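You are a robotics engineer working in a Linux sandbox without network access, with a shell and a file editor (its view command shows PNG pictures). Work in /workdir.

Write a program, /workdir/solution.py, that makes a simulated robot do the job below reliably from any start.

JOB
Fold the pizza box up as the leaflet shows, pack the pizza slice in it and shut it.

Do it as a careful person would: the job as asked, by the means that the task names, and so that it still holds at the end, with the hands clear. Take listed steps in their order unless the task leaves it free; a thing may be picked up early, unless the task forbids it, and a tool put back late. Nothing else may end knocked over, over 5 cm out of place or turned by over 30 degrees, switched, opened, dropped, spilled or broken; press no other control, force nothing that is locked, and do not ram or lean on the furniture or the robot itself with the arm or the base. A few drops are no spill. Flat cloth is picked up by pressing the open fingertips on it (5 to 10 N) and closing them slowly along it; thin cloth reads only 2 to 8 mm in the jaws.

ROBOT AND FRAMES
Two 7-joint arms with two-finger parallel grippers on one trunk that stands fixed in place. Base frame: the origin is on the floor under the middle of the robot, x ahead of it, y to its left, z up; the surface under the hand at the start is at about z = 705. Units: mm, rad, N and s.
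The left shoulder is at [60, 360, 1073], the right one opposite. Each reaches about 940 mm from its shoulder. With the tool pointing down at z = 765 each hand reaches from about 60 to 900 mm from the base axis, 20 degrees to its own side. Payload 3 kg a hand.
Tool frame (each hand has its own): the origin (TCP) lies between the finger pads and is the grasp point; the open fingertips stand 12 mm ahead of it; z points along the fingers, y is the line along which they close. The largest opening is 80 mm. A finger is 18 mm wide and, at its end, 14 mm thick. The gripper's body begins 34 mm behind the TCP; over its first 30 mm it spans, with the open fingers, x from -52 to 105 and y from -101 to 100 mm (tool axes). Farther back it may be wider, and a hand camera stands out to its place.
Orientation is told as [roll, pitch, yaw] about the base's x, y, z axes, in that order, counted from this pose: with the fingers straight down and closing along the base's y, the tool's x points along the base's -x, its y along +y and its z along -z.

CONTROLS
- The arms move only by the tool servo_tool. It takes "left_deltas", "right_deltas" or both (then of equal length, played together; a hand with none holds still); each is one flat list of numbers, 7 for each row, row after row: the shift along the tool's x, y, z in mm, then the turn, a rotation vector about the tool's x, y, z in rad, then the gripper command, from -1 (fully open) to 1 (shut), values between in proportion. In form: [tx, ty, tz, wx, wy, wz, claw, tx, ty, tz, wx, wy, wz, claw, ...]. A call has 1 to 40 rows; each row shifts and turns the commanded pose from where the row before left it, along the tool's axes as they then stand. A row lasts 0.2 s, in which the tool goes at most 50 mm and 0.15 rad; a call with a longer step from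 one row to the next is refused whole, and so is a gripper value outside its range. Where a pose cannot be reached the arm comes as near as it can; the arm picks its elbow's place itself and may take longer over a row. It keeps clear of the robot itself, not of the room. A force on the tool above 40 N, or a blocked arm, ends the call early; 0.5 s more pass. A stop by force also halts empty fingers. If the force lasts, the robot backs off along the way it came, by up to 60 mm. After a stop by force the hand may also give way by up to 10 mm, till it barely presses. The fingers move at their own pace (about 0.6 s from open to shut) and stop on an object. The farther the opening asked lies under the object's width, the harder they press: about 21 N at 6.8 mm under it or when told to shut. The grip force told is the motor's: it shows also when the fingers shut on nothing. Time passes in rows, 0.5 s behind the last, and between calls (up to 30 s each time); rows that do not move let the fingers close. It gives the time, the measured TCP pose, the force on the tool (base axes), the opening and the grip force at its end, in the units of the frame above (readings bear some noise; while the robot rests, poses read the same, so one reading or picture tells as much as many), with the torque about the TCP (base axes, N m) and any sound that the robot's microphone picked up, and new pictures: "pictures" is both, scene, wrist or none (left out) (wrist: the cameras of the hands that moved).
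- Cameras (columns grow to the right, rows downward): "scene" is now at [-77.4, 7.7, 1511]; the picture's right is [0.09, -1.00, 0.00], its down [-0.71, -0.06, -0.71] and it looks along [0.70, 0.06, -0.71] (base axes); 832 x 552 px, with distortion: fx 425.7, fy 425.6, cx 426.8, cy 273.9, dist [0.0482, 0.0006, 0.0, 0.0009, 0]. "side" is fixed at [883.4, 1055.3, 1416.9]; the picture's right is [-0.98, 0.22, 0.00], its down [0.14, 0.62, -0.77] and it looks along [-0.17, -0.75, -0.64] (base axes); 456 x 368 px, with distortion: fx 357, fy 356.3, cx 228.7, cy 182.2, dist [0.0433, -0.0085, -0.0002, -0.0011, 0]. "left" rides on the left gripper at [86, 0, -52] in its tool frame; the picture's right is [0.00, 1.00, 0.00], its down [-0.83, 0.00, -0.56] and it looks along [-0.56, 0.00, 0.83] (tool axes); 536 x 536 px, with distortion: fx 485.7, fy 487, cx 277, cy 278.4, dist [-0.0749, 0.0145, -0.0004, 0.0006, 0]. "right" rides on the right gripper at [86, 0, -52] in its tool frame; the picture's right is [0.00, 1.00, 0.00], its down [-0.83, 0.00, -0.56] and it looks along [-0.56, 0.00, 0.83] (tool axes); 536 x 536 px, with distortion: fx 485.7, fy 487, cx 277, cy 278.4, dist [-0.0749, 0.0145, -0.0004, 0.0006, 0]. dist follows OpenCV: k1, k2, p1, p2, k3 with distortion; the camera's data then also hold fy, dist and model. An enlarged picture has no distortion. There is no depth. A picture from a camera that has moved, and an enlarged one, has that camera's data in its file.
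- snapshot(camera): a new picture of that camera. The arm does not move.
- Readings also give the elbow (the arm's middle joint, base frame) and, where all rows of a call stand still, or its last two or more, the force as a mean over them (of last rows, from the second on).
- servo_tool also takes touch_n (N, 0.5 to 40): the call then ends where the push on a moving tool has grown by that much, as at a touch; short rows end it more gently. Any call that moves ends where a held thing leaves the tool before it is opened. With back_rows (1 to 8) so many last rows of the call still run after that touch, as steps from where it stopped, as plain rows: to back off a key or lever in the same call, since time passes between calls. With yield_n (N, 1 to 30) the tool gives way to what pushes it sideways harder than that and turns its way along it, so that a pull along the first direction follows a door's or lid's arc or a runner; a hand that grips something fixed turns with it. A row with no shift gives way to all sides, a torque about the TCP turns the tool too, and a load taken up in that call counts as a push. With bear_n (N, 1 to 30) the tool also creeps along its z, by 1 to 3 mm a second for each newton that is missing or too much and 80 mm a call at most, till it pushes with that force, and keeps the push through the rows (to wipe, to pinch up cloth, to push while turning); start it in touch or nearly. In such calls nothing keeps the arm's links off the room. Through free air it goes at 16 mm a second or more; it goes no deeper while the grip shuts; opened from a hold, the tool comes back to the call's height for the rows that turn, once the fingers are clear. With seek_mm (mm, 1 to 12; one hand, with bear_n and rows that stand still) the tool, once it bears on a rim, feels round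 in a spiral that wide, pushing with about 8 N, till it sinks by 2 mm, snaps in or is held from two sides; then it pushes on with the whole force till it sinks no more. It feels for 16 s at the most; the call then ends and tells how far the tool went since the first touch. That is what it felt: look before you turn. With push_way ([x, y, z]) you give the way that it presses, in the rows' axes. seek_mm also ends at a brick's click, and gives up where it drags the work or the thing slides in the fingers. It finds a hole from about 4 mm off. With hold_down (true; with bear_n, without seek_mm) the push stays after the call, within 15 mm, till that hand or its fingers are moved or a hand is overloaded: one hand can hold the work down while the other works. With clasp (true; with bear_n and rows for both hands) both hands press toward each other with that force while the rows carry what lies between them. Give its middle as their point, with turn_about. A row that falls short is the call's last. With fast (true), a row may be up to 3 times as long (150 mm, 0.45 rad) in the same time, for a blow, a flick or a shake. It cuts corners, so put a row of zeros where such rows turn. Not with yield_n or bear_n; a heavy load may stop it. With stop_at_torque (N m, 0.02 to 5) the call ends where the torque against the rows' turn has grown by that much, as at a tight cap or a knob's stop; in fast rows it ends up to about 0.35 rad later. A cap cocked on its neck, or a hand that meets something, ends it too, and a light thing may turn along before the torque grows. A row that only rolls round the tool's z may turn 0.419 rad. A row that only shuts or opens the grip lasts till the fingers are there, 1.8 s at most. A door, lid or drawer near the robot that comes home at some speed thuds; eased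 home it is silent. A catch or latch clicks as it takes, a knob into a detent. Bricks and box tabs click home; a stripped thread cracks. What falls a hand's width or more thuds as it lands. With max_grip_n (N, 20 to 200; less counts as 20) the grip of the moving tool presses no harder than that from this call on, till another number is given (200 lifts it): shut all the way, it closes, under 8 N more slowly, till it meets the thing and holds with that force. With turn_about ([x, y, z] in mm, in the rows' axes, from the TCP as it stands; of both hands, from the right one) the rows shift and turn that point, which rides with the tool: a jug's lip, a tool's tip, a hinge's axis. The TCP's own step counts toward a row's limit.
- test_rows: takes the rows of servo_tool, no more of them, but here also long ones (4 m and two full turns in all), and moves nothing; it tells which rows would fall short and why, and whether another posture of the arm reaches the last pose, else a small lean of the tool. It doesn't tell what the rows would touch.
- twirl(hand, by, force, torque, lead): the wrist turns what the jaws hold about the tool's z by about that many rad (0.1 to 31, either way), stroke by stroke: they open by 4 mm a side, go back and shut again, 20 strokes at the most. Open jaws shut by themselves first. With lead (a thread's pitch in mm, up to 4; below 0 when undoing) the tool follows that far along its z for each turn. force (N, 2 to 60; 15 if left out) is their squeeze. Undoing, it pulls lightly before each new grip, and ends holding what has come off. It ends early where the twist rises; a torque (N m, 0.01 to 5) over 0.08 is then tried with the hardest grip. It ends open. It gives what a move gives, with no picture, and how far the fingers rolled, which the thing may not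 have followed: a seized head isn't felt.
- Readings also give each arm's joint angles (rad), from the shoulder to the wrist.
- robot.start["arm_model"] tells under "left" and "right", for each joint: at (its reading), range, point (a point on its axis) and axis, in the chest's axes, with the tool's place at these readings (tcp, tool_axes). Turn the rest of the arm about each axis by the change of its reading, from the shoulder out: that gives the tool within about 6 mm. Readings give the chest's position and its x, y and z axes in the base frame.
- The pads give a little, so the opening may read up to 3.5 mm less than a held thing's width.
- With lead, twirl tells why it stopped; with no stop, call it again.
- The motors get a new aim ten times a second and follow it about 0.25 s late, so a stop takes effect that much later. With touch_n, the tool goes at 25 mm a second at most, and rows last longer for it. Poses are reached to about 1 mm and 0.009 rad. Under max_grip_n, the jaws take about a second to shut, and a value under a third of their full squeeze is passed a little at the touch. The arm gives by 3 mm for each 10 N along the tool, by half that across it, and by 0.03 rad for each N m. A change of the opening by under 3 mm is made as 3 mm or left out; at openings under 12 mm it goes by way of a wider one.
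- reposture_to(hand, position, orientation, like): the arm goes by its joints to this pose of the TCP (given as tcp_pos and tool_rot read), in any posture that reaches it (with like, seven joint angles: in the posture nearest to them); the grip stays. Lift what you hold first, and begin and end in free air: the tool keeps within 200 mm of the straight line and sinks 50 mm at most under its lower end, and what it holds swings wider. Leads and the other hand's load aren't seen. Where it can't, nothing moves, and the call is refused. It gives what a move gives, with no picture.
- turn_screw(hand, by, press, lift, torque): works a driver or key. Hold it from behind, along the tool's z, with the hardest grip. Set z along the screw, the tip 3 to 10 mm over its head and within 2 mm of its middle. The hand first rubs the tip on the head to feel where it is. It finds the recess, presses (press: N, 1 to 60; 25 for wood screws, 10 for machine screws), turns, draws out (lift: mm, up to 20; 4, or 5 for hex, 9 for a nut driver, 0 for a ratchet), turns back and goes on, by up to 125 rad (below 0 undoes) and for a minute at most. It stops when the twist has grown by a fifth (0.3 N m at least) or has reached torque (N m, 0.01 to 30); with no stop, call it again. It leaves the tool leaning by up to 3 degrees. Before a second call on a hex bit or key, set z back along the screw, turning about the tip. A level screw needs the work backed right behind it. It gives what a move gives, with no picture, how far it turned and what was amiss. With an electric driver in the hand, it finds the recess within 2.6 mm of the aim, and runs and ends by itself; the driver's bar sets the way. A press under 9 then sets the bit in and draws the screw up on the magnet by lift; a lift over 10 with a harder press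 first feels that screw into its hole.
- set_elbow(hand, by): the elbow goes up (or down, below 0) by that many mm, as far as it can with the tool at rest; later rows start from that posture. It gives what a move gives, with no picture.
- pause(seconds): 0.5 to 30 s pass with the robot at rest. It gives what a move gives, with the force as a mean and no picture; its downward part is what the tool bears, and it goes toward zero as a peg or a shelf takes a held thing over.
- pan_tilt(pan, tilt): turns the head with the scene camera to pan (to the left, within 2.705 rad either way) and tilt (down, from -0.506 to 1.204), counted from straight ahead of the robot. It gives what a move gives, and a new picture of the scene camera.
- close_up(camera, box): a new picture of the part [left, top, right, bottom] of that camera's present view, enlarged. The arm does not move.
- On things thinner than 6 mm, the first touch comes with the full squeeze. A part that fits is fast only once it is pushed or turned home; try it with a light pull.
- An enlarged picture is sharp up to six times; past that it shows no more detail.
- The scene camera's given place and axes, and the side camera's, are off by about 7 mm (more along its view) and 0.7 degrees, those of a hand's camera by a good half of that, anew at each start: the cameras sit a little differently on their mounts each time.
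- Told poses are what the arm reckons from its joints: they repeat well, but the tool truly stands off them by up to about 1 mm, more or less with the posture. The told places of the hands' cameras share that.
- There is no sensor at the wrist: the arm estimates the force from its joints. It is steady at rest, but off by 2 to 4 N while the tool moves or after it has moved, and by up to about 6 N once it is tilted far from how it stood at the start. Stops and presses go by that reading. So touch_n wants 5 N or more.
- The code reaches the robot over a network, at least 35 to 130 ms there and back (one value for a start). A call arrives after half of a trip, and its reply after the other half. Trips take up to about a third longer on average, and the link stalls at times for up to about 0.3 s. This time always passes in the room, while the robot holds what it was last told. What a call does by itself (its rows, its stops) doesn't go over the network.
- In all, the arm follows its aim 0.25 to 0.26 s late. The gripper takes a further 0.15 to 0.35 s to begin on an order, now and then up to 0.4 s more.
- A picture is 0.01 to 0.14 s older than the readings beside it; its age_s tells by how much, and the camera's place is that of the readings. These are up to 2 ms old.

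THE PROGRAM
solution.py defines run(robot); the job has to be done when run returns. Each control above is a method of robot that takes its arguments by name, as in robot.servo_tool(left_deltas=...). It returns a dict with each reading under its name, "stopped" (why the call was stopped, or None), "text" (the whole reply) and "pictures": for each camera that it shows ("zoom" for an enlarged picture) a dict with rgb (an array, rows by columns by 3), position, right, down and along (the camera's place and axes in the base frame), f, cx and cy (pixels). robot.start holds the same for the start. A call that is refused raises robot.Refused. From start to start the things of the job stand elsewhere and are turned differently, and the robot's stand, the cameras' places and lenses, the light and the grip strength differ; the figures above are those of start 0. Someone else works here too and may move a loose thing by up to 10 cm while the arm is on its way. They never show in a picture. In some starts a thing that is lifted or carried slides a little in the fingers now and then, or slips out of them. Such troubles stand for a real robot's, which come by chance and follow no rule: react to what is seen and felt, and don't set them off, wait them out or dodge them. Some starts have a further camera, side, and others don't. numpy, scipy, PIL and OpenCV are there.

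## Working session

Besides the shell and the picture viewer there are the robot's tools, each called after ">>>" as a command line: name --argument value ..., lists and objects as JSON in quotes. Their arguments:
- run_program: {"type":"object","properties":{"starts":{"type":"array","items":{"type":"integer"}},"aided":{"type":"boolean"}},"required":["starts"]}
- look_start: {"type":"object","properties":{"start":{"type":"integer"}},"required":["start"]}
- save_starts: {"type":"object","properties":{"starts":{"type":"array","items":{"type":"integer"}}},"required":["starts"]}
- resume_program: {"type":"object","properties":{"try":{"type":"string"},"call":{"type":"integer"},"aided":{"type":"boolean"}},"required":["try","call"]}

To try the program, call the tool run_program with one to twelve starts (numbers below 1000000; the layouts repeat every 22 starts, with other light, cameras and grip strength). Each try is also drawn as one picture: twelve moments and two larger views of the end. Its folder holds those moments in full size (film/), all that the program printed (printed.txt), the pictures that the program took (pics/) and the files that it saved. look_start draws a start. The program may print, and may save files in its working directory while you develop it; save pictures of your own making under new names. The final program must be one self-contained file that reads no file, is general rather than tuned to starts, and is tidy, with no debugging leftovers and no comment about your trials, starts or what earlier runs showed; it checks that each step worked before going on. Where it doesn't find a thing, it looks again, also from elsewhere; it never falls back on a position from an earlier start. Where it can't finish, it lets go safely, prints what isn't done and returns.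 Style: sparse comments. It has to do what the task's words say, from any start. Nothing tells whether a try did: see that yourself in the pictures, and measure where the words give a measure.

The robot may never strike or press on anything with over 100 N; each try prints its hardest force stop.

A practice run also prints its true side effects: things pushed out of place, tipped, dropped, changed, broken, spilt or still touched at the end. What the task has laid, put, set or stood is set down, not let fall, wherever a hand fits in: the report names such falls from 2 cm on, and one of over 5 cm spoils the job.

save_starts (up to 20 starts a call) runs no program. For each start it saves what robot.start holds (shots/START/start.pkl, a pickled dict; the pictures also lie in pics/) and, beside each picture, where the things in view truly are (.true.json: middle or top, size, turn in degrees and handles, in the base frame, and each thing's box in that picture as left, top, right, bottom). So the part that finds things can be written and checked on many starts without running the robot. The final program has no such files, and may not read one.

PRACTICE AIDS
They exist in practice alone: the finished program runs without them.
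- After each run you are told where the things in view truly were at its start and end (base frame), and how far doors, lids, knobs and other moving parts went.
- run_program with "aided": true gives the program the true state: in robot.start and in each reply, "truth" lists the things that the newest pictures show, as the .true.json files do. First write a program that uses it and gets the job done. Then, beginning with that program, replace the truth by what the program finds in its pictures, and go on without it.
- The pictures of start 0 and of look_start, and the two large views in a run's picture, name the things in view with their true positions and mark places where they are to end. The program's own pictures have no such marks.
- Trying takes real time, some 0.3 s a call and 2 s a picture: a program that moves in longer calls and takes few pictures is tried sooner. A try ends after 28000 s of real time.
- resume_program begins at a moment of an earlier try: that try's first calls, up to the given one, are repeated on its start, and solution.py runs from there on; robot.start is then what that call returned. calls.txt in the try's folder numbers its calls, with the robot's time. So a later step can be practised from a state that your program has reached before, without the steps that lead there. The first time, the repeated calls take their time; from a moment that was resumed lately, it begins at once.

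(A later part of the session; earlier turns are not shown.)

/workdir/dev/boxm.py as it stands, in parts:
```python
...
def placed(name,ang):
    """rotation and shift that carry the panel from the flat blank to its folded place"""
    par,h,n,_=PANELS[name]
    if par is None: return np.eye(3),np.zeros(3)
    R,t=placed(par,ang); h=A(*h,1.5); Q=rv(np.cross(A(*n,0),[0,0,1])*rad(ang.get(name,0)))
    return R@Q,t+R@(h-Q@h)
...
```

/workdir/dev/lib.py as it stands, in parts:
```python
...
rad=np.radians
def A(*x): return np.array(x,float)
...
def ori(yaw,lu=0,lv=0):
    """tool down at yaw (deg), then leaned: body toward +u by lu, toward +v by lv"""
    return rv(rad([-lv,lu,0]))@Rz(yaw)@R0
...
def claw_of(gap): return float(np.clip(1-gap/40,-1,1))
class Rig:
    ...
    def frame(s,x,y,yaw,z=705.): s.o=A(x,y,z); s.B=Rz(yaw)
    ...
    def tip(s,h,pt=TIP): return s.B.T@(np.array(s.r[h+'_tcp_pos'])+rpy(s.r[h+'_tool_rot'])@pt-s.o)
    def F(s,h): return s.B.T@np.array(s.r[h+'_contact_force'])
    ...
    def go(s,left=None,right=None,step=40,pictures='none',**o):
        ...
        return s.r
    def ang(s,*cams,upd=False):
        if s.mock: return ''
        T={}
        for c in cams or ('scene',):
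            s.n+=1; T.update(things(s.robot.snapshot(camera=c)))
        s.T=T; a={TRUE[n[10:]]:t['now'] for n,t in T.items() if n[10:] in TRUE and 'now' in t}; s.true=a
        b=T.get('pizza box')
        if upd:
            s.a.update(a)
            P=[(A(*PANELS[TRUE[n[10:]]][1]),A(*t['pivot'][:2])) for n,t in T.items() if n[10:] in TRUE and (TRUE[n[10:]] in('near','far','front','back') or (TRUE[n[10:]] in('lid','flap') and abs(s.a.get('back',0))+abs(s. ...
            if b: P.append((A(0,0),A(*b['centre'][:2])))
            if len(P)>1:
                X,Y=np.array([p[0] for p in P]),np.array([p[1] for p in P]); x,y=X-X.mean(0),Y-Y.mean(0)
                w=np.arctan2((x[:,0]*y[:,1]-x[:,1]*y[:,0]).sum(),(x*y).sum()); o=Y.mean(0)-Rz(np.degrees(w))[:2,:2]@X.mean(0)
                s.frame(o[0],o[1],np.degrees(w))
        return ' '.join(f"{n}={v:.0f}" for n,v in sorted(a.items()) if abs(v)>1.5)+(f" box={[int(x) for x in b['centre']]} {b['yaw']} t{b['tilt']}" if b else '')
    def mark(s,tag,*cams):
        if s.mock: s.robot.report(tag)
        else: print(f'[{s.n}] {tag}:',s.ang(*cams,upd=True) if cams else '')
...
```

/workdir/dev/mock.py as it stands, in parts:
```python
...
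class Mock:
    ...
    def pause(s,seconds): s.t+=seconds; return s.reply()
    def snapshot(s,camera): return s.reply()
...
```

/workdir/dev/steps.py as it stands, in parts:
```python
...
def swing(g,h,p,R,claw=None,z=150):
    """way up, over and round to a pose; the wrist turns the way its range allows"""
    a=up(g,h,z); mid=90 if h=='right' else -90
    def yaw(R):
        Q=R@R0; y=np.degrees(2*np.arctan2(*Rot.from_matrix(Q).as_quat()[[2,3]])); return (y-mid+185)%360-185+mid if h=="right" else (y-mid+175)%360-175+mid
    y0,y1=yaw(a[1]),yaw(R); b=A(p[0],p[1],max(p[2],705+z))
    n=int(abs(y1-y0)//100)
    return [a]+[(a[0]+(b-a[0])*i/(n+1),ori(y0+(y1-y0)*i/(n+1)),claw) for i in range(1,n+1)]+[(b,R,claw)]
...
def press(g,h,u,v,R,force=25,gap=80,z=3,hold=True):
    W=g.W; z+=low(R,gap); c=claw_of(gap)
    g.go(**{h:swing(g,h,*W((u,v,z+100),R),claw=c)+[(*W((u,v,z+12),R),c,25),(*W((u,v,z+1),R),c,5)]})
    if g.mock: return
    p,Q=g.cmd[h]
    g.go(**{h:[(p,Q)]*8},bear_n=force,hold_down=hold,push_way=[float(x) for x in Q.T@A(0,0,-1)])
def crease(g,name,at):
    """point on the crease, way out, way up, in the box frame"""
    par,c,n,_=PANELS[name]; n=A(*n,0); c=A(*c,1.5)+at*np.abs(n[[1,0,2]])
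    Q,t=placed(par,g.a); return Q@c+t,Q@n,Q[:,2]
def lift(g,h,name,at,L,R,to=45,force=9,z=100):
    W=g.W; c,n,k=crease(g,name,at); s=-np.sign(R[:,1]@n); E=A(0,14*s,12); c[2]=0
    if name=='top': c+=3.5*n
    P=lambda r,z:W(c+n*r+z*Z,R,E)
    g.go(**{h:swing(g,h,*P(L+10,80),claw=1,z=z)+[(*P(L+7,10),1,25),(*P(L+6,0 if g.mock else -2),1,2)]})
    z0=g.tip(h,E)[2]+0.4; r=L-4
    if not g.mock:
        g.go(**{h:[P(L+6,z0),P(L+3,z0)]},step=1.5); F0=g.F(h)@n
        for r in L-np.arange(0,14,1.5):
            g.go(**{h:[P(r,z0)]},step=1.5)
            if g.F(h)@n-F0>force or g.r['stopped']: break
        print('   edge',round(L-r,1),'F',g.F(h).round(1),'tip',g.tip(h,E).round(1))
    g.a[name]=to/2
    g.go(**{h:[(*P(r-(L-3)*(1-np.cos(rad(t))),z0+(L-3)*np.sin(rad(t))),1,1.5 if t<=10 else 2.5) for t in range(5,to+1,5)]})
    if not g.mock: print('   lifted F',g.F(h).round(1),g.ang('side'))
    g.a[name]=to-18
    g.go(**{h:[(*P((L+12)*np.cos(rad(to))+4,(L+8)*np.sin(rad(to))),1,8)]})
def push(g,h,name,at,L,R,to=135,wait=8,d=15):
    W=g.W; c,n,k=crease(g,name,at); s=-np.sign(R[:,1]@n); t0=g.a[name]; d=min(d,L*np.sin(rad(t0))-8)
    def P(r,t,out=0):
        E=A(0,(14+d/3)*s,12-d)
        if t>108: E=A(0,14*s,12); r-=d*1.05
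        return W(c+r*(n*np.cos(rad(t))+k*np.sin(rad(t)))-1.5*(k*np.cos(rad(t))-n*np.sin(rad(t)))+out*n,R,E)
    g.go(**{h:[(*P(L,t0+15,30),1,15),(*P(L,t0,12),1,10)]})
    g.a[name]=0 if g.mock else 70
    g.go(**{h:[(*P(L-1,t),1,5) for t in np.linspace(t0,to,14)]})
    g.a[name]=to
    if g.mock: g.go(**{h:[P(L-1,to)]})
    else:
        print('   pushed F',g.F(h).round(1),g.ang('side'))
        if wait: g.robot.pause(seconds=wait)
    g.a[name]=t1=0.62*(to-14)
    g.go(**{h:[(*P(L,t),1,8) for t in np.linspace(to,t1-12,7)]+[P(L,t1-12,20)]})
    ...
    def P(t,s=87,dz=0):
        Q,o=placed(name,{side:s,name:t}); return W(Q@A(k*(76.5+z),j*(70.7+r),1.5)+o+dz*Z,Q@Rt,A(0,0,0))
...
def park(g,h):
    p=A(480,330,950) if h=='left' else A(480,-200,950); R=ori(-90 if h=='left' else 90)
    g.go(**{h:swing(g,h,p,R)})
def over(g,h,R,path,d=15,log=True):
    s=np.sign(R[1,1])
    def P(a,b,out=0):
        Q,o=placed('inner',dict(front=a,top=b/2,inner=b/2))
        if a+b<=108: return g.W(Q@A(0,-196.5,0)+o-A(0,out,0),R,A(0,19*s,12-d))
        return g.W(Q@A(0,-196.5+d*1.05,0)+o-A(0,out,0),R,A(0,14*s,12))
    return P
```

>>> resume_program --try "020_start20" --call 106 --aided true

```text
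start 20: the program ran to its end; ended at 403 s after 33 calls; force stops 0; side effects: slice box back is still touched; picture: runs/021_start20/film.png
truly, at the start (base frame, mm): pizza box middle [629.0, 32.0, 706.0], turned -13.0 degrees; pizza slice middle [638.0, -280.0, 726.0], turned -95.0 degrees; pizza box inside top [630.0, 33.0, 708.0], turned -13.0 degrees; pizza box left lid wing middle [583.0, 253.0, 706.0], turned to 0.0 degrees (shut 90.0, open 0.0); pizza box left back ear middle [548.0, 153.0, 706.0], turned to 0.0 degrees (shut 90.0, open 0.0); pizza box lid middle [674.0, 229.0, 706.0], turned to 0.0 degrees (shut 90.0, open 0.0); pizza box back wall middle [652.0, 133.0, 706.0], turned to -0.0 degrees (shut 90.0, open 0.0); pizza box lid flap middle [694.0, 320.0, 706.0], turned to 0.0 degrees (shut 90.0, open 0.0); pizza box left side middle [526.0, 55.0, 706.0], turned to -0.0 degrees (shut 90.0, open 0.0); pizza box right lid wing middle [767.0, 212.0, 706.0], turned to 0.0 degrees (shut 90.0, open 0.0); pizza plate middle [643.0, -280.0, 714.0], turned -95.0 degrees; pizza box right back ear middle [755.0, 106.0, 706.0], turned to 0.0 degrees (shut 90.0, open 0.0); pizza box inner wall middle [592.0, -133.0, 706.0], turned to -0.0 degrees (shut 90.0, open 0.0); pizza box right side middle [733.0, 8.0, 706.0], turned to -0.0 degrees (shut 90.0, open 0.0); pizza box wall top middle [599.0, -102.0, 706.0], turned to -0.0 degrees (shut 90.0, open 0.0); pizza box left front ear middle [504.0, -43.0, 706.0], turned to -0.0 degrees (shut 90.0, open 0.0)
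truly, at the end (base frame, mm): pizza box middle [593.0, 172.0, 706.0], turned -7.0 degrees; pizza slice middle [638.0, -280.0, 726.0], turned -95.0 degrees; pizza box inside top [594.0, 174.0, 708.0], turned -7.0 degrees; pizza box back wall middle [607.0, 275.0, 706.0], turned to -0.0 degrees (shut 90.0, open 0.0); pizza box inner wall middle [572.0, 10.0, 725.0], turned to 4.3 degrees (shut 90.0, open 0.0); pizza box left back ear middle [551.0, 253.0, 740.0], turned to 81.7 degrees (shut 90.0, open 0.0); pizza box right back ear middle [656.0, 240.0, 741.0], turned to 82.0 degrees (shut 90.0, open 0.0); pizza box lid middle [619.0, 373.0, 707.0], turned to 0.3 degrees (shut 90.0, open 0.0); pizza box wall top middle [576.0, 37.0, 708.0], turned to 27.2 degrees (shut 90.0, open 0.0); pizza box front wall middle [580.0, 69.0, 707.0], turned to -0.0 degrees (shut 90.0, open 0.0); pizza box left lid wing middle [526.0, 388.0, 707.0], turned to 0.0 degrees (shut 90.0, open 0.0); pizza box right front ear middle [636.0, 91.0, 741.0], turned to 81.5 degrees (shut 90.0, open 0.0); pizza box left front ear middle [532.0, 105.0, 740.0], turned to 81.7 degrees (shut 90.0, open 0.0); pizza box left side middle [513.0, 183.0, 736.0], turned to 80.5 degrees (shut 90.0, open 0.0); pizza box right side middle [674.0, 162.0, 736.0], turned to 79.7 degrees (shut 90.0, open 0.0); pizza box lid flap middle [631.0, 466.0, 707.0], turned to 0.6 degrees (shut 90.0, open 0.0)
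truly, parts that move: pizza box left lid wing turns from 90 (shut) to 0 (open) degrees: 0 at the start, 0 to 0 on the way, 0 at the end; pizza box left back ear turns from 90 (shut) to 0 (open) degrees: 0 at the start, -1.3 to 138.4 on the way, 81.7 at the end; pizza box lid turns from 90 (shut) to 0 (open) degrees: 0 at the start, 0 to 0.7 on the way, 0.3 at the end; pizza box back wall turns from 90 (shut) to 0 (open) degrees: -0 at the start, -0.7 to 1.8 on the way, -0 at the end; pizza box lid flap turns from 90 (shut) to 0 (open) degrees: 0 at the start, 0 to 0.6 on the way, 0.6 at the end; pizza box left side turns from 90 (shut) to 0 (open) degrees: -0 at the start, -0 to 87.1 on the way, 80.5 at the end; pizza box right lid wing turns from 90 (shut) to 0 (open) degrees: 0 at the start, 0 to 0 on the way, 0 at the end; pizza box right back ear turns from 90 (shut) to 0 (open) degrees: 0 at the start, -0.1 to 138.7 on the way, 82 at the end
[0] x: far=80 far_back=82 far_front=82 near=80 near_back=82 near_front=82 box=[592, 171, 707] -7.0 t0
[3] hold: far=80 far_back=82 far_front=82 near=80 near_back=82 near_front=82 box=[592, 171, 706] -7.0 t0
   edge 6.0 F [-2.4 -8.5  1.7] tip [ 1.100e+00 -1.948e+02  1.000e-01]
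   lifted F [ 1.1 -3.1  3.7] far=80 far_back=82 far_front=82 inner=15 near=80 near_back=82 near_front=82 top=62 box=[593, 172, 706] -7.0 t0
[15] lift: back=2 far=80 far_back=82 far_front=82 front=6 inner=10 near=80 near_back=82 near_front=82 top=47 box=[593, 172, 709] -7.0 t2
10 65 [-1.7  1.1 -0.6] far=80  far_front=82 inner=4 near=80  near_front=82 top=27 box=[593, 172, 706] -7.0 t0
35 70 [-0.6  0.5  1.1] far=80  far_front=82 inner=4 near=80  near_front=82 top=27 box=[593, 172, 706] -7.0 t0
65 75 [-1.   1.2  0.6] far=80  far_front=82 inner=4 near=80  near_front=82 top=27 box=[593, 172, 706] -7.0 t0
92 80 [-0.9  0.2  0.8] far=80  far_front=82 inner=4 near=80  near_front=82 top=27 box=[593, 172, 706] -7.0 t0
92 105 [-0.2  0.7  0.7] far=80  far_front=82 inner=4 near=80  near_front=82 top=27 box=[593, 172, 706] -7.0 t0
92 125 [-0.2  1.2  1.3] far=80  far_front=82 inner=4 near=80  near_front=82 top=27 box=[593, 172, 706] -7.0 t0
[30] rest: far=80 far_back=82 far_front=82 inner=4 near=80 near_back=82 near_front=82 top=27 box=[593, 172, 706] -7.0 t0
```

```bash
cd /workdir; python3 - <<'E'
s=open('dev/steps.py').read()
s=s.replace("""    g.a[name]=to-18
    g.go(**{h:[(*P((L+12)*np.cos(rad(to))+4,(L+8)*np.sin(rad(to))),1,8)]})""","""    g.a[name]=to*0.45
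    g.go(**{h:[(*P((L+4)*np.cos(rad(t)),(L+4)*np.sin(rad(t))),1,10) for t in np.linspace(to-10,30,4)]+[P(L+15,32)]})""")
s=s.replace("def ang(","def ang(")
open('dev/steps.py','w').write(s)
s=open('dev/lib.py').read()
s=s.replace("""        return ' '.join(f"{n}={v:.0f}" for n,v in sorted(a.items()) if abs(v)>1.5)""","""        old=getattr(s,'said',{}); new={n:v for n,v in a.items() if abs(v-old.get(n,0))>1.5}; s.said={**old,**new}
        return ' '.join(f"{n}={v:.0f}" for n,v in sorted(new.items()))""")
s=s.replace("""(f" box={[int(x) for x in b['centre']]} {b['yaw']} t{b['tilt']}" if b else '')""","""(f" @{b['centre'][0]:.0f},{b['centre'][1]:.0f},{b['yaw']:.0f}"+(f" tilt{b['tilt']}" if b['tilt'] else '') if b else '')""")
s=s.replace("HANDS=","np.set_printoptions(suppress=True)\nHANDS=")
open('dev/lib.py','w').write(s)
E
dev/mk steps e8
```

```text
(no output)
```

>>> resume_program --try "020_start20" --call 106 --aided true

```text
start 20: the program ran to its end; ended at 406 s after 34 calls; force stops 0; side effects: slice box back is still touched; picture: runs/022_start20/film.png
truly, at the start (base frame, mm): pizza box middle [629.0, 32.0, 706.0], turned -13.0 degrees; pizza slice middle [638.0, -280.0, 726.0], turned -95.0 degrees; pizza box inside top [630.0, 33.0, 708.0], turned -13.0 degrees; pizza box left lid wing middle [583.0, 253.0, 706.0], turned to 0.0 degrees (shut 90.0, open 0.0); pizza box left back ear middle [548.0, 153.0, 706.0], turned to 0.0 degrees (shut 90.0, open 0.0); pizza box lid middle [674.0, 229.0, 706.0], turned to 0.0 degrees (shut 90.0, open 0.0); pizza box back wall middle [652.0, 133.0, 706.0], turned to -0.0 degrees (shut 90.0, open 0.0); pizza box lid flap middle [694.0, 320.0, 706.0], turned to 0.0 degrees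 (shut 90.0, open 0.0); pizza box left side middle [526.0, 55.0, 706.0], turned to -0.0 degrees (shut 90.0, open 0.0); pizza box right lid wing middle [767.0, 212.0, 706.0], turned to 0.0 degrees (shut 90.0, open 0.0); pizza plate middle [643.0, -280.0, 714.0], turned -95.0 degrees; pizza box right back ear middle [755.0, 106.0, 706.0], turned to 0.0 degrees (shut 90.0, open 0.0); pizza box inner wall middle [592.0, -133.0, 706.0], turned to -0.0 degrees (shut 90.0, open 0.0); pizza box right side middle [733.0, 8.0, 706.0], turned to -0.0 degrees (shut 90.0, open 0.0); pizza box wall top middle [599.0, -102.0, 706.0], turned to -0.0 degrees (shut 90.0, open 0.0); pizza box left front ear middle [504.0, -43.0, 706.0], turned to -0.0 degrees (shut 90.0, open 0.0)
truly, at the end (base frame, mm): pizza box middle [594.0, 173.0, 706.0], turned -7.0 degrees; pizza slice middle [638.0, -280.0, 726.0], turned -95.0 degrees; pizza box inside top [594.0, 174.0, 708.0], turned -7.0 degrees; pizza box back wall middle [607.0, 275.0, 706.0], turned to -0.0 degrees (shut 90.0, open 0.0); pizza box inner wall middle [573.0, 18.0, 732.0], turned to 48.0 degrees (shut 90.0, open 0.0); pizza box left back ear middle [551.0, 254.0, 740.0], turned to 81.5 degrees (shut 90.0, open 0.0); pizza box right back ear middle [656.0, 240.0, 741.0], turned to 81.7 degrees (shut 90.0, open 0.0); pizza box lid middle [620.0, 373.0, 707.0], turned to 0.3 degrees (shut 90.0, open 0.0); pizza box wall top middle [576.0, 37.0, 708.0], turned to 6.9 degrees (shut 90.0, open 0.0); pizza box front wall middle [580.0, 70.0, 707.0], turned to 0.7 degrees (shut 90.0, open 0.0); pizza box left lid wing middle [527.0, 389.0, 707.0], turned to 0.0 degrees (shut 90.0, open 0.0); pizza box right front ear middle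 [637.0, 91.0, 741.0], turned to 81.3 degrees (shut 90.0, open 0.0); pizza box left front ear middle [532.0, 105.0, 740.0], turned to 81.5 degrees (shut 90.0, open 0.0); pizza box left side middle [513.0, 183.0, 736.0], turned to 80.5 degrees (shut 90.0, open 0.0); pizza box right side middle [675.0, 162.0, 736.0], turned to 79.7 degrees (shut 90.0, open 0.0); pizza box lid flap middle [632.0, 466.0, 708.0], turned to 0.6 degrees (shut 90.0, open 0.0)
truly, parts that move: pizza box left lid wing turns from 90 (shut) to 0 (open) degrees: 0 at the start, 0 to 0 on the way, 0 at the end; pizza box left back ear turns from 90 (shut) to 0 (open) degrees: 0 at the start, 0 to 81.8 on the way, 81.5 at the end; pizza box lid turns from 90 (shut) to 0 (open) degrees: 0 at the start, 0 to 0.3 on the way, 0.3 at the end; pizza box back wall turns from 90 (shut) to 0 (open) degrees: -0 at the start, -0 to 4.1 on the way, -0 at the end; pizza box lid flap turns from 90 (shut) to 0 (open) degrees: 0 at the start, 0 to 0.6 on the way, 0.6 at the end; pizza box left side turns from 90 (shut) to 0 (open) degrees: -0 at the start, -0 to 80.5 on the way, 80.5 at the end; pizza box right lid wing turns from 90 (shut) to 0 (open) degrees: 0 at the start, 0 to 0 on the way, 0 at the end; pizza box right back ear turns from 90 (shut) to 0 (open) degrees: 0 at the start, 0 to 82 on the way, 81.7 at the end
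[0] x: far=80 far_back=82 far_front=82 near=80 near_back=82 near_front=82 @592,171,-7
[3] hold:  @592,171,-7
   edge 7.5 F [-1.6 -9.3  2.5] tip [   1.5 -194.3    0.2]
   lifted F [ 1.1 -2.3  1.7] inner=59 top=21 @594,173,-7
[16] lift: inner=27 top=8 @594,173,-7
10 65 [ 0.6 -0.9  1.4] front=4 inner=49 top=17 @594,173,-7
35 70 [ 0.6 -1.   0.6] back=4 front=13 inner=73 top=22 @594,173,-7 tilt4
65 75 [-0.5 -0.5 -0.6] back=-0 front=1 inner=48 top=7 @594,173,-7
92 80 [0.3 0.3 1.1]  @594,173,-7
92 105 [-0.5  1.2  1.7]  @594,173,-7
92 125 [0.2 1.2 0.8]  @594,173,-7
[31] rest:  @594,173,-7
```

```bash
cd /workdir
python3 - <<'E'
s=open('dev/steps.py').read()
s=s.replace("    if name=='top': c+=3.5*n\n","")
s=s.replace("    Q,t=placed(par,g.a); return","    if name=='top': c+=3.5*n\n    Q,t=placed(par,g.a); return")
s=s.replace("t0=g.a[name]; d=min(","t0=g.a[name]+(g.a.get('inner',0) if name=='top' else 0); d=min(")
s=s[:s.index('def over(')]+'''def carry(g,h,yaw=0,to=93,psi=112,wait=8):
    W=g.W; t0,i0=g.a['top'],g.a.get('inner',0); b0=t0+i0; Rt=placed('inner',dict(top=90))[0].T@ori(yaw)
    def P(a,b,dz=0):
        ang=dict(front=a,top=t0*b/b0,inner=i0*b/b0); Q,o=placed('inner',ang)
        return W(Q@A(0,-190,1.5)+o+dz*Z,Q@Rt,A(0,0,0))
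    c=claw_of(40)
    g.go(**{h:swing(g,h,*P(0,b0,45),claw=c,z=110)+[(*P(0,b0),c,20),(*P(0,b0),1)]},max_grip_n=20)
    g.go(**{h:[P(0,b0)]*3})
    if not g.mock: print('   gap',g.r[h+'_finger_gap'],g.F(h).round(1))
    B=lambda a:b0+(psi-b0)*a/to-a
    for a0,a1 in((0,30),(30,60),(60,to)):
        g.go(**{h:[(*P(a,B(a)),1,5) for a in np.linspace(a0,a1,5)]})
        if not g.mock: print('   carried',a1,g.F(h).round(1),g.ang('side'))
    g.robot.pause(seconds=wait)
    a,b=55,psi-55; c=claw_of(40)
    g.go(**{h:[P(x,psi-x) for x in np.linspace(to,a,5)]+[(*P(a,b),c)]*3+[P(a,b,40)]})
'''
open('dev/steps.py','w').write(s)
E
cat > dev/e8.py <<'E'
def run(robot):
    g=Rig(robot); h='right'
    if g.mock:
        g.frame(*robot.args); g.a.update(near=80,far=80,near_front=82,near_back=82,far_front=82,far_back=82); park(g,'right')
    g.mark('x','side')
    press(g,'left',0,120,ori(-90,0,20),25); g.mark('hold','side')
    lift(g,h,'top',0,61,ori(0,0,5),to=70); g.mark('lift','side')
    push(g,h,'top',0,61,ori(0),to=140); g.mark('push','side')
    carry(g,h); g.mark('carry','side')
E
dev/mk steps e8; python3 dev/mock.py 20 590 173 -7
```

```text
x              
hold           lbox=18(cam/lid) ltab=21
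lift           lbox=18(cam/lid) ltab=21 rbox=4(body/inner)
push           lbox=18(cam/lid) ltab=21 rbox=9(body/inner)
carry          **arms=-12(8-13) lbox=18(cam/lid) ltab=21 rbox=23(body/inner) rreach=28
t 61.0
```

>>> resume_program --try "020_start20" --call 106 --aided true

```text
start 20: the program ran to its end; ended at 413 s after 34 calls; force stops 0; side effects: slice box back is still touched; picture: runs/023_start20/film.png
truly, at the start (base frame, mm): pizza box middle [629.0, 32.0, 706.0], turned -13.0 degrees; pizza slice middle [638.0, -280.0, 726.0], turned -95.0 degrees; pizza box inside top [630.0, 33.0, 708.0], turned -13.0 degrees; pizza box left lid wing middle [583.0, 253.0, 706.0], turned to 0.0 degrees (shut 90.0, open 0.0); pizza box left back ear middle [548.0, 153.0, 706.0], turned to 0.0 degrees (shut 90.0, open 0.0); pizza box lid middle [674.0, 229.0, 706.0], turned to 0.0 degrees (shut 90.0, open 0.0); pizza box back wall middle [652.0, 133.0, 706.0], turned to -0.0 degrees (shut 90.0, open 0.0); pizza box lid flap middle [694.0, 320.0, 706.0], turned to 0.0 degrees (shut 90.0, open 0.0); pizza box left side middle [526.0, 55.0, 706.0], turned to -0.0 degrees (shut 90.0, open 0.0); pizza box right lid wing middle [767.0, 212.0, 706.0], turned to 0.0 degrees (shut 90.0, open 0.0); pizza plate middle [643.0, -280.0, 714.0], turned -95.0 degrees; pizza box right back ear middle [755.0, 106.0, 706.0], turned to 0.0 degrees (shut 90.0, open 0.0); pizza box inner wall middle [592.0, -133.0, 706.0], turned to -0.0 degrees (shut 90.0, open 0.0); pizza box right side middle [733.0, 8.0, 706.0], turned to -0.0 degrees (shut 90.0, open 0.0); pizza box wall top middle [599.0, -102.0, 706.0], turned to -0.0 degrees (shut 90.0, open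 0.0); pizza box left front ear middle [504.0, -43.0, 706.0], turned to -0.0 degrees (shut 90.0, open 0.0)
truly, at the end (base frame, mm): pizza box middle [594.0, 172.0, 706.0], turned -7.0 degrees; pizza box inside top [594.0, 174.0, 708.0], turned -7.0 degrees; pizza box back wall middle [607.0, 275.0, 706.0], turned to -0.0 degrees (shut 90.0, open 0.0); pizza box inner wall middle [581.0, 67.0, 785.0], turned to 46.9 degrees (shut 90.0, open 0.0); pizza box left back ear middle [550.0, 254.0, 741.0], turned to 81.7 degrees (shut 90.0, open 0.0); pizza box right back ear middle [657.0, 240.0, 741.0], turned to 81.9 degrees (shut 90.0, open 0.0); pizza box lid middle [620.0, 373.0, 707.0], turned to 0.3 degrees (shut 90.0, open 0.0); pizza box wall top middle [580.0, 59.0, 755.0], turned to 10.7 degrees (shut 90.0, open 0.0); pizza box front wall middle [582.0, 80.0, 729.0], turned to 49.8 degrees (shut 90.0, open 0.0); pizza box right front ear middle [638.0, 91.0, 741.0], turned to 81.6 degrees (shut 90.0, open 0.0); pizza box left front ear middle [531.0, 105.0, 741.0], turned to 81.7 degrees (shut 90.0, open 0.0); pizza box left lid wing middle [527.0, 388.0, 707.0], turned to 0.0 degrees (shut 90.0, open 0.0); pizza box left side middle [513.0, 183.0, 736.0], turned to 78.9 degrees (shut 90.0, open 0.0); pizza box right side middle [676.0, 162.0, 736.0], turned to 78.1 degrees (shut 90.0, open 0.0); pizza box lid flap middle [632.0, 466.0, 707.0], turned to 0.6 degrees (shut 90.0, open 0.0); pizza box leaflet middle [984.0, 374.0, 838.0], turned -83.0 degrees
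truly, parts that move: pizza box left lid wing turns from 90 (shut) to 0 (open) degrees: 0 at the start, 0 to 0 on the way, 0 at the end; pizza box left back ear turns from 90 (shut) to 0 (open) degrees: 0 at the start, 0 to 81.8 on the way, 81.7 at the end; pizza box lid turns from 90 (shut) to 0 (open) degrees: 0 at the start, 0 to 0.3 on the way, 0.3 at the end; pizza box back wall turns from 90 (shut) to 0 (open) degrees: -0 at the start, -0 to 6.7 on the way, -0 at the end; pizza box lid flap turns from 90 (shut) to 0 (open) degrees: 0 at the start, 0 to 0.6 on the way, 0.6 at the end; pizza box left side turns from 90 (shut) to 0 (open) degrees: -0 at the start, -0 to 80.5 on the way, 78.9 at the end; pizza box right lid wing turns from 90 (shut) to 0 (open) degrees: 0 at the start, 0 to 0 on the way, 0 at the end; pizza box right back ear turns from 90 (shut) to 0 (open) degrees: 0 at the start, 0 to 82 on the way, 81.9 at the end
[0] x: far=80 far_back=82 far_front=82 near=80 near_back=82 near_front=82 @592,171,-7
[3] hold:  @592,171,-7
   edge 7.5 F [ -2.6 -10.    0.9] tip [   1.9 -194.5    0.2]
   lifted F [-1.  -2.5  3.9] inner=49 top=26 @594,173,-7
[16] lift: inner=21 top=11 @594,173,-7
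   pushed F [ 1.2 -2.   3.2] front=2 inner=119 top=26 @594,173,-7
[21] push: inner=71 top=12 @594,173,-7
   gap 2.7 [0.8 0.6 1.1]
   carried 30 [-2.3 -6.5  0.9] back=7 front=6 @594,173,-7 tilt7
   carried 60 [ 0.6 -3.3  1.3] back=1 front=53 inner=40 top=10 @594,173,-7 tilt1
   carried 93 [ 1.  -2.   0.5] far=78 far_front=89 front=88 inner=17 near=79 near_front=89 top=8 @594,173,-7 tilt1
[31] carry: far_front=82 front=50 inner=47 near_front=82 top=11 @594,172,-7
```

```bash
cd /workdir; tail -2 runs/023_start20/calls.txt
cat >> dev/steps.py <<'E'
def roll(g,h,yaw=0,G=45):
    W=g.W; s=np.sign(ori(yaw)[1,1])
    def P(v,z,l,gap=G): return (*W((0,v,z),ori(yaw,0,-l),A(0,-s*gap/2,12)),claw_of(gap))
    def sh(t):
        if not g.mock: print('  ',t,'gap',g.r[h+'_finger_gap'],g.F(h).round(1),g.ang('side'),[l for l in g.r['text'].split('\n') if 'sound' in l])
    p=P(-165,58,40)
    g.go(**{h:swing(g,h,*P(-180,110,40)[:2],claw=p[2],z=130)+[(*p,20)]},max_grip_n=50)
    for v,z,l,a,b in((-122,41,42,55,100),(-98,43,46,65,100),(-77,45,46,88,80),(-76.5,45,25,90,100),(-76,42,0,90,120)):
        if g.mock: g.a.update(front=a,top=b/2,inner=b/2)
        g.go(**{h:[(*P(v,z,l),5)]}); sh(v)
    if g.mock: g.a.update(top=90,inner=90)
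    g.go(**{h:[P(-76,42-(G-x)*0.5,0,x) for x in np.arange(G-3,20,-3)]}); sh('21')
    g.go(**{h:[P(-75.6,30,0,x) for x in(18,15,12)]+[(*P(-75.6,30,0,10)[:2],1)]*4}); sh('shut')
    c=claw_of(24)
    g.go(**{h:[(*P(-75.6,30,0,10)[:2],c)]*3+[(*P(-75.6,90,0,10)[:2],c)]}); sh('open')
E
cat > dev/e9.py <<'E'
def run(robot):
    g=Rig(robot); h='right'
    if g.mock:
        g.frame(*robot.args); g.a.update(near=80,far=80,near_front=82,near_back=82,far_front=82,far_back=82,front=50,top=10,inner=47); park(g,'right'); press(g,'left',0,120,ori(-90,0,20),25)
    g.mark('x','side')
    roll(g,h); g.mark('roll','side')
E
dev/mk steps e9; python3 dev/mock.py 20 590 173 -7
```

```text
139 412.4 s servo_tool
140 412.5 s snapshot
x              lbox=18(cam/lid) ltab=21
roll           arms=21(rhand-8) lbox=18(cam/lid) ltab=21 rbox=14(body/front) rtab=18
t 27.0
```

>>> resume_program --try "023_start20" --call 139 --aided true

```text
start 20: the program ran to its end; ended at 428 s after 19 calls; force stops 4, the hardest at 51 N; side effects: slice box inner is still touched; slice box back is still touched; picture: runs/024_start20/film.png
truly, at the start (base frame, mm): pizza box middle [629.0, 32.0, 706.0], turned -13.0 degrees; pizza slice middle [638.0, -280.0, 726.0], turned -95.0 degrees; pizza box inside top [630.0, 33.0, 708.0], turned -13.0 degrees; pizza box left lid wing middle [583.0, 253.0, 706.0], turned to 0.0 degrees (shut 90.0, open 0.0); pizza box left back ear middle [548.0, 153.0, 706.0], turned to 0.0 degrees (shut 90.0, open 0.0); pizza box lid middle [674.0, 229.0, 706.0], turned to 0.0 degrees (shut 90.0, open 0.0); pizza box back wall middle [652.0, 133.0, 706.0], turned to -0.0 degrees (shut 90.0, open 0.0); pizza box lid flap middle [694.0,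 320.0, 706.0], turned to 0.0 degrees (shut 90.0, open 0.0); pizza box left side middle [526.0, 55.0, 706.0], turned to -0.0 degrees (shut 90.0, open 0.0); pizza box right lid wing middle [767.0, 212.0, 706.0], turned to 0.0 degrees (shut 90.0, open 0.0); pizza plate middle [643.0, -280.0, 714.0], turned -95.0 degrees; pizza box right back ear middle [755.0, 106.0, 706.0], turned to 0.0 degrees (shut 90.0, open 0.0); pizza box inner wall middle [592.0, -133.0, 706.0], turned to -0.0 degrees (shut 90.0, open 0.0); pizza box right side middle [733.0, 8.0, 706.0], turned to -0.0 degrees (shut 90.0, open 0.0); pizza box wall top middle [599.0, -102.0, 706.0], turned to -0.0 degrees (shut 90.0, open 0.0); pizza box left front ear middle [504.0, -43.0, 706.0], turned to -0.0 degrees (shut 90.0, open 0.0)
truly, at the end (base frame, mm): pizza box middle [598.0, 178.0, 706.0], turned -6.0 degrees; pizza box inside top [598.0, 180.0, 708.0], turned -6.0 degrees; pizza box wall top middle [590.0, 104.0, 769.0], turned to 17.7 degrees (shut 90.0, open 0.0); pizza box back wall middle [609.0, 281.0, 706.0], turned to -0.0 degrees (shut 90.0, open 0.0); pizza box inner wall middle [593.0, 133.0, 763.0], turned to 91.0 degrees (shut 90.0, open 0.0); pizza box front wall middle [590.0, 104.0, 736.0], turned to 89.1 degrees (shut 90.0, open 0.0); pizza box left front ear middle [539.0, 113.0, 740.0], turned to 89.7 degrees (shut 90.0, open 0.0); pizza box left back ear middle [554.0, 258.0, 740.0], turned to 81.5 degrees (shut 90.0, open 0.0); pizza box right back ear middle [659.0, 247.0, 740.0], turned to 81.7 degrees (shut 90.0, open 0.0); pizza box lid middle [620.0, 379.0, 706.0], turned to 0.0 degrees (shut 90.0, open 0.0); pizza box right side middle [679.0, 169.0, 736.0], turned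 to 80.5 degrees (shut 90.0, open 0.0); pizza box left side middle [517.0, 187.0, 736.0], turned to 80.5 degrees (shut 90.0, open 0.0); pizza box left lid wing middle [527.0, 393.0, 707.0], turned to 0.1 degrees (shut 90.0, open 0.0); pizza box lid flap middle [630.0, 472.0, 707.0], turned to 0.6 degrees (shut 90.0, open 0.0); pizza box leaflet middle [984.0, 374.0, 838.0], turned -83.0 degrees
truly, parts that move: pizza box left lid wing turns from 90 (shut) to 0 (open) degrees: 0 at the start, 0 to 0.1 on the way, 0.1 at the end; pizza box left back ear turns from 90 (shut) to 0 (open) degrees: 0 at the start, 0 to 81.8 on the way, 81.5 at the end; pizza box lid turns from 90 (shut) to 0 (open) degrees: 0 at the start, 0 to 0.3 on the way, 0 at the end; pizza box back wall turns from 90 (shut) to 0 (open) degrees: -0 at the start, -0 to 6.7 on the way, -0 at the end; pizza box lid flap turns from 90 (shut) to 0 (open) degrees: 0 at the start, 0 to 0.6 on the way, 0.6 at the end; pizza box left side turns from 90 (shut) to 0 (open) degrees: -0 at the start, -0 to 80.5 on the way, 80.5 at the end; pizza box right lid wing turns from 90 (shut) to 0 (open) degrees: 0 at the start, 0 to 0 on the way, 0 at the end; pizza box right back ear turns from 90 (shut) to 0 (open) degrees: 0 at the start, 0 to 82 on the way, 81.7 at the end
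[0] x: far=78 far_back=82 far_front=82 front=50 inner=47 near=79 near_back=82 near_front=82 top=11 @594,172,-7
   -122 gap 44.9 [-0.2 -0.7  4.5] front=58 inner=74 top=16 @594,172,-7 []
   -98 gap 44.9 [-1.7 -1.6  2.9] far_front=85 front=74 inner=70 near_front=85 @594,172,-7 []
   -77 gap 45.2 [ 0.8 -2.7  2.3] far_front=89 front=87 inner=63 near_front=89 @594,172,-7 []
   -76.5 gap 44.5 [-3.  -6.8  9.8] far_front=96 front=91 inner=77 near_front=94 top=12 @594,172,-7 []
  ! 424.2 stopped in row 4 (right hand): the force on the tool passed its limit at 45 N (the readings are from after the stop); the commanded pose is now the measured one
   -76 gap 45.2 [-2.   2.5  4.9] far_front=89 front=87 inner=81 near_front=91 top=15 @595,174,-7 []
  ! 425.5 stopped in row 4 (right hand): the force on the tool passed its limit at 42 N (the readings are from after the stop); the commanded pose is now the measured one
   21 gap 50.2 [-1.   0.6  2.8] far_front=93 front=91 inner=84 @597,175,-7 []
  ! 426.5 stopped in row 2 (right hand): the force on the tool passed its limit at 51 N (the readings are from after the stop); the commanded pose is now the measured one
   shut gap 24.1 [ 0.9 -1.7  5.4] far=80 far_front=91 inner=98 top=9 @598,178,-6 []
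  ! 427.5 stopped in row 3 (right hand): the force on the tool passed its limit at 45 N (the readings are from after the stop); the commanded pose is now the measured one
   open gap 30.6 [0.4 2.  3.4] front=89 inner=91 near=80 top=18 @598,178,-6 []
[18] roll:  @598,178,-6
```

```bash
cd /workdir
cat > dev/e9.py <<'E'
def run(robot):
    g=Rig(robot); h='right'; g.mark('x','side'); W=g.W; yaw=0; G=45; s=1
    def P(v,z,l,gap=G): return (*W((0,v,z),ori(yaw,0,-l),A(0,-s*gap/2,12)),claw_of(gap))
    def sh(t): print('  ',t,'gap',g.r[h+'_finger_gap'],g.tip(h,A(0,-G/2,12)).round(1),g.F(h).round(1),g.ang('side'))
    p=P(-165,58,40)
    g.go(**{h:swing(g,h,*P(-180,110,40)[:2],claw=p[2],z=130)+[(*p,20)]},max_grip_n=50)
    g.go(right=[(*P(v,z,l),5) for v,z,l in((-122,41,42),(-98,43,46),(-77,45,46),(-76.5,52,20))]); sh('20')
    g.go(right=[(*P(-76.5,57,0),5)]); sh('0'); robot.snapshot(camera='right')
    for f in(10,18,26,26):
        p,R=g.cmd[h]; g.go(right=[(p,R)]*15,bear_n=f); sh(f)
    robot.snapshot(camera='right')
E
dev/mk steps e9
```

```text
(no output)
```

>>> resume_program --try "023_start20" --call 139 --aided true

```text
start 20: the program ran to its end; ended at 437 s after 16 calls; force stops 0; side effects: slice box front is still touched; slice box inner is still touched; slice box back is still touched; slice box roll is still touched; picture: runs/025_start20/film.png
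truly, at the start (base frame, mm): pizza box middle [629.0, 32.0, 706.0], turned -13.0 degrees; pizza slice middle [638.0, -280.0, 726.0], turned -95.0 degrees; pizza box inside top [630.0, 33.0, 708.0], turned -13.0 degrees; pizza box left lid wing middle [583.0, 253.0, 706.0], turned to 0.0 degrees (shut 90.0, open 0.0); pizza box left back ear middle [548.0, 153.0, 706.0], turned to 0.0 degrees (shut 90.0, open 0.0); pizza box lid middle [674.0, 229.0, 706.0], turned to 0.0 degrees (shut 90.0, open 0.0); pizza box back wall middle [652.0, 133.0, 706.0], turned to -0.0 degrees (shut 90.0, open 0.0); pizza box lid flap middle [694.0, 320.0, 706.0], turned to 0.0 degrees (shut 90.0, open 0.0); pizza box left side middle [526.0, 55.0, 706.0], turned to -0.0 degrees (shut 90.0, open 0.0); pizza box right lid wing middle [767.0, 212.0, 706.0], turned to 0.0 degrees (shut 90.0, open 0.0); pizza plate middle [643.0, -280.0, 714.0], turned -95.0 degrees; pizza box right back ear middle [755.0, 106.0, 706.0], turned to 0.0 degrees (shut 90.0, open 0.0); pizza box inner wall middle [592.0, -133.0, 706.0], turned to -0.0 degrees (shut 90.0, open 0.0); pizza box right side middle [733.0, 8.0, 706.0], turned to -0.0 degrees (shut 90.0, open 0.0); pizza box wall top middle [599.0, -102.0, 706.0], turned to -0.0 degrees (shut 90.0, open 0.0); pizza box left front ear middle [504.0, -43.0, 706.0], turned to -0.0 degrees (shut 90.0, open 0.0)
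truly, at the end (base frame, mm): pizza box middle [594.0, 172.0, 706.0], turned -7.0 degrees; pizza box inside top [594.0, 174.0, 708.0], turned -7.0 degrees; pizza box inner wall middle [588.0, 123.0, 751.0], turned to 108.1 degrees (shut 90.0, open 0.0); pizza box front wall middle [585.0, 99.0, 736.0], turned to 90.5 degrees (shut 90.0, open 0.0); pizza box back wall middle [607.0, 275.0, 706.0], turned to -0.0 degrees (shut 90.0, open 0.0); pizza box wall top middle [585.0, 101.0, 769.0], turned to 25.2 degrees (shut 90.0, open 0.0); pizza box left front ear middle [536.0, 110.0, 739.0], turned to 91.6 degrees (shut 90.0, open 0.0); pizza box left back ear middle [554.0, 253.0, 739.0], turned to 81.7 degrees (shut 90.0, open 0.0); pizza box right back ear middle [654.0, 240.0, 739.0], turned to 81.9 degrees (shut 90.0, open 0.0); pizza box lid middle [620.0, 373.0, 707.0], turned to 0.3 degrees (shut 90.0, open 0.0); pizza box right side middle [673.0, 162.0, 736.0], turned to 84.3 degrees (shut 90.0, open 0.0); pizza box left side middle [515.0, 183.0, 736.0], turned to 84.3 degrees (shut 90.0, open 0.0); pizza box left lid wing middle [527.0, 388.0, 707.0], turned to 0.0 degrees (shut 90.0, open 0.0); pizza box lid flap middle [632.0, 466.0, 707.0], turned to 0.6 degrees (shut 90.0, open 0.0); pizza box leaflet middle [984.0, 374.0, 838.0], turned -83.0 degrees; upright tray middle [736.0, -110.0, 392.0], turned 0.0 degrees
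truly, parts that move: pizza box left lid wing turns from 90 (shut) to 0 (open) degrees: 0 at the start, 0 to 0 on the way, 0 at the end; pizza box left back ear turns from 90 (shut) to 0 (open) degrees: 0 at the start, 0 to 81.7 on the way, 81.7 at the end; pizza box lid turns from 90 (shut) to 0 (open) degrees: 0 at the start, 0 to 0.3 on the way, 0.3 at the end; pizza box back wall turns from 90 (shut) to 0 (open) degrees: -0 at the start, -0 to -0 on the way, -0 at the end; pizza box lid flap turns from 90 (shut) to 0 (open) degrees: 0 at the start, 0 to 0.6 on the way, 0.6 at the end; pizza box left side turns from 90 (shut) to 0 (open) degrees: -0 at the start, -0 to 84.3 on the way, 84.3 at the end; pizza box right lid wing turns from 90 (shut) to 0 (open) degrees: 0 at the start, 0 to 0 on the way, 0 at the end; pizza box right back ear turns from 90 (shut) to 0 (open) degrees: 0 at the start, 0 to 81.9 on the way, 81.9 at the end
[0] x: far=78 far_back=82 far_front=82 front=50 inner=47 near=79 near_back=82 near_front=82 top=11 @594,172,-7
   20 gap 45.1 [  0.  -76.2  53.8] [-1.  -0.7  4.7] far_front=94 front=90 inner=76 near_front=91 top=14 @594,172,-7
   0 gap 43.4 [  1.  -76.   65.2] [-4.8 -7.2 15.5] far_front=96 inner=80 near_front=93 @594,172,-7
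   10 gap 44.4 [  1.1 -76.2  59.8] [-1.8 -2.4  8.1] far=80 inner=86 top=15 @594,172,-7
   18 gap 44.5 [  2.1 -75.2  46.4] [-1.4 -0.5 12.1] far=82 inner=99 near=82 top=18 @594,172,-7
   26 gap 46.4 [  1.6 -74.7  20.9] [-0.7  0.2 11.7] far=84 inner=108 near=84 near_front=90 top=26 @594,172,-7
   26 gap 46.6 [  1.8 -74.3  20.8] [-6.4 -4.5 27.8] near_front=92 @594,172,-7
```

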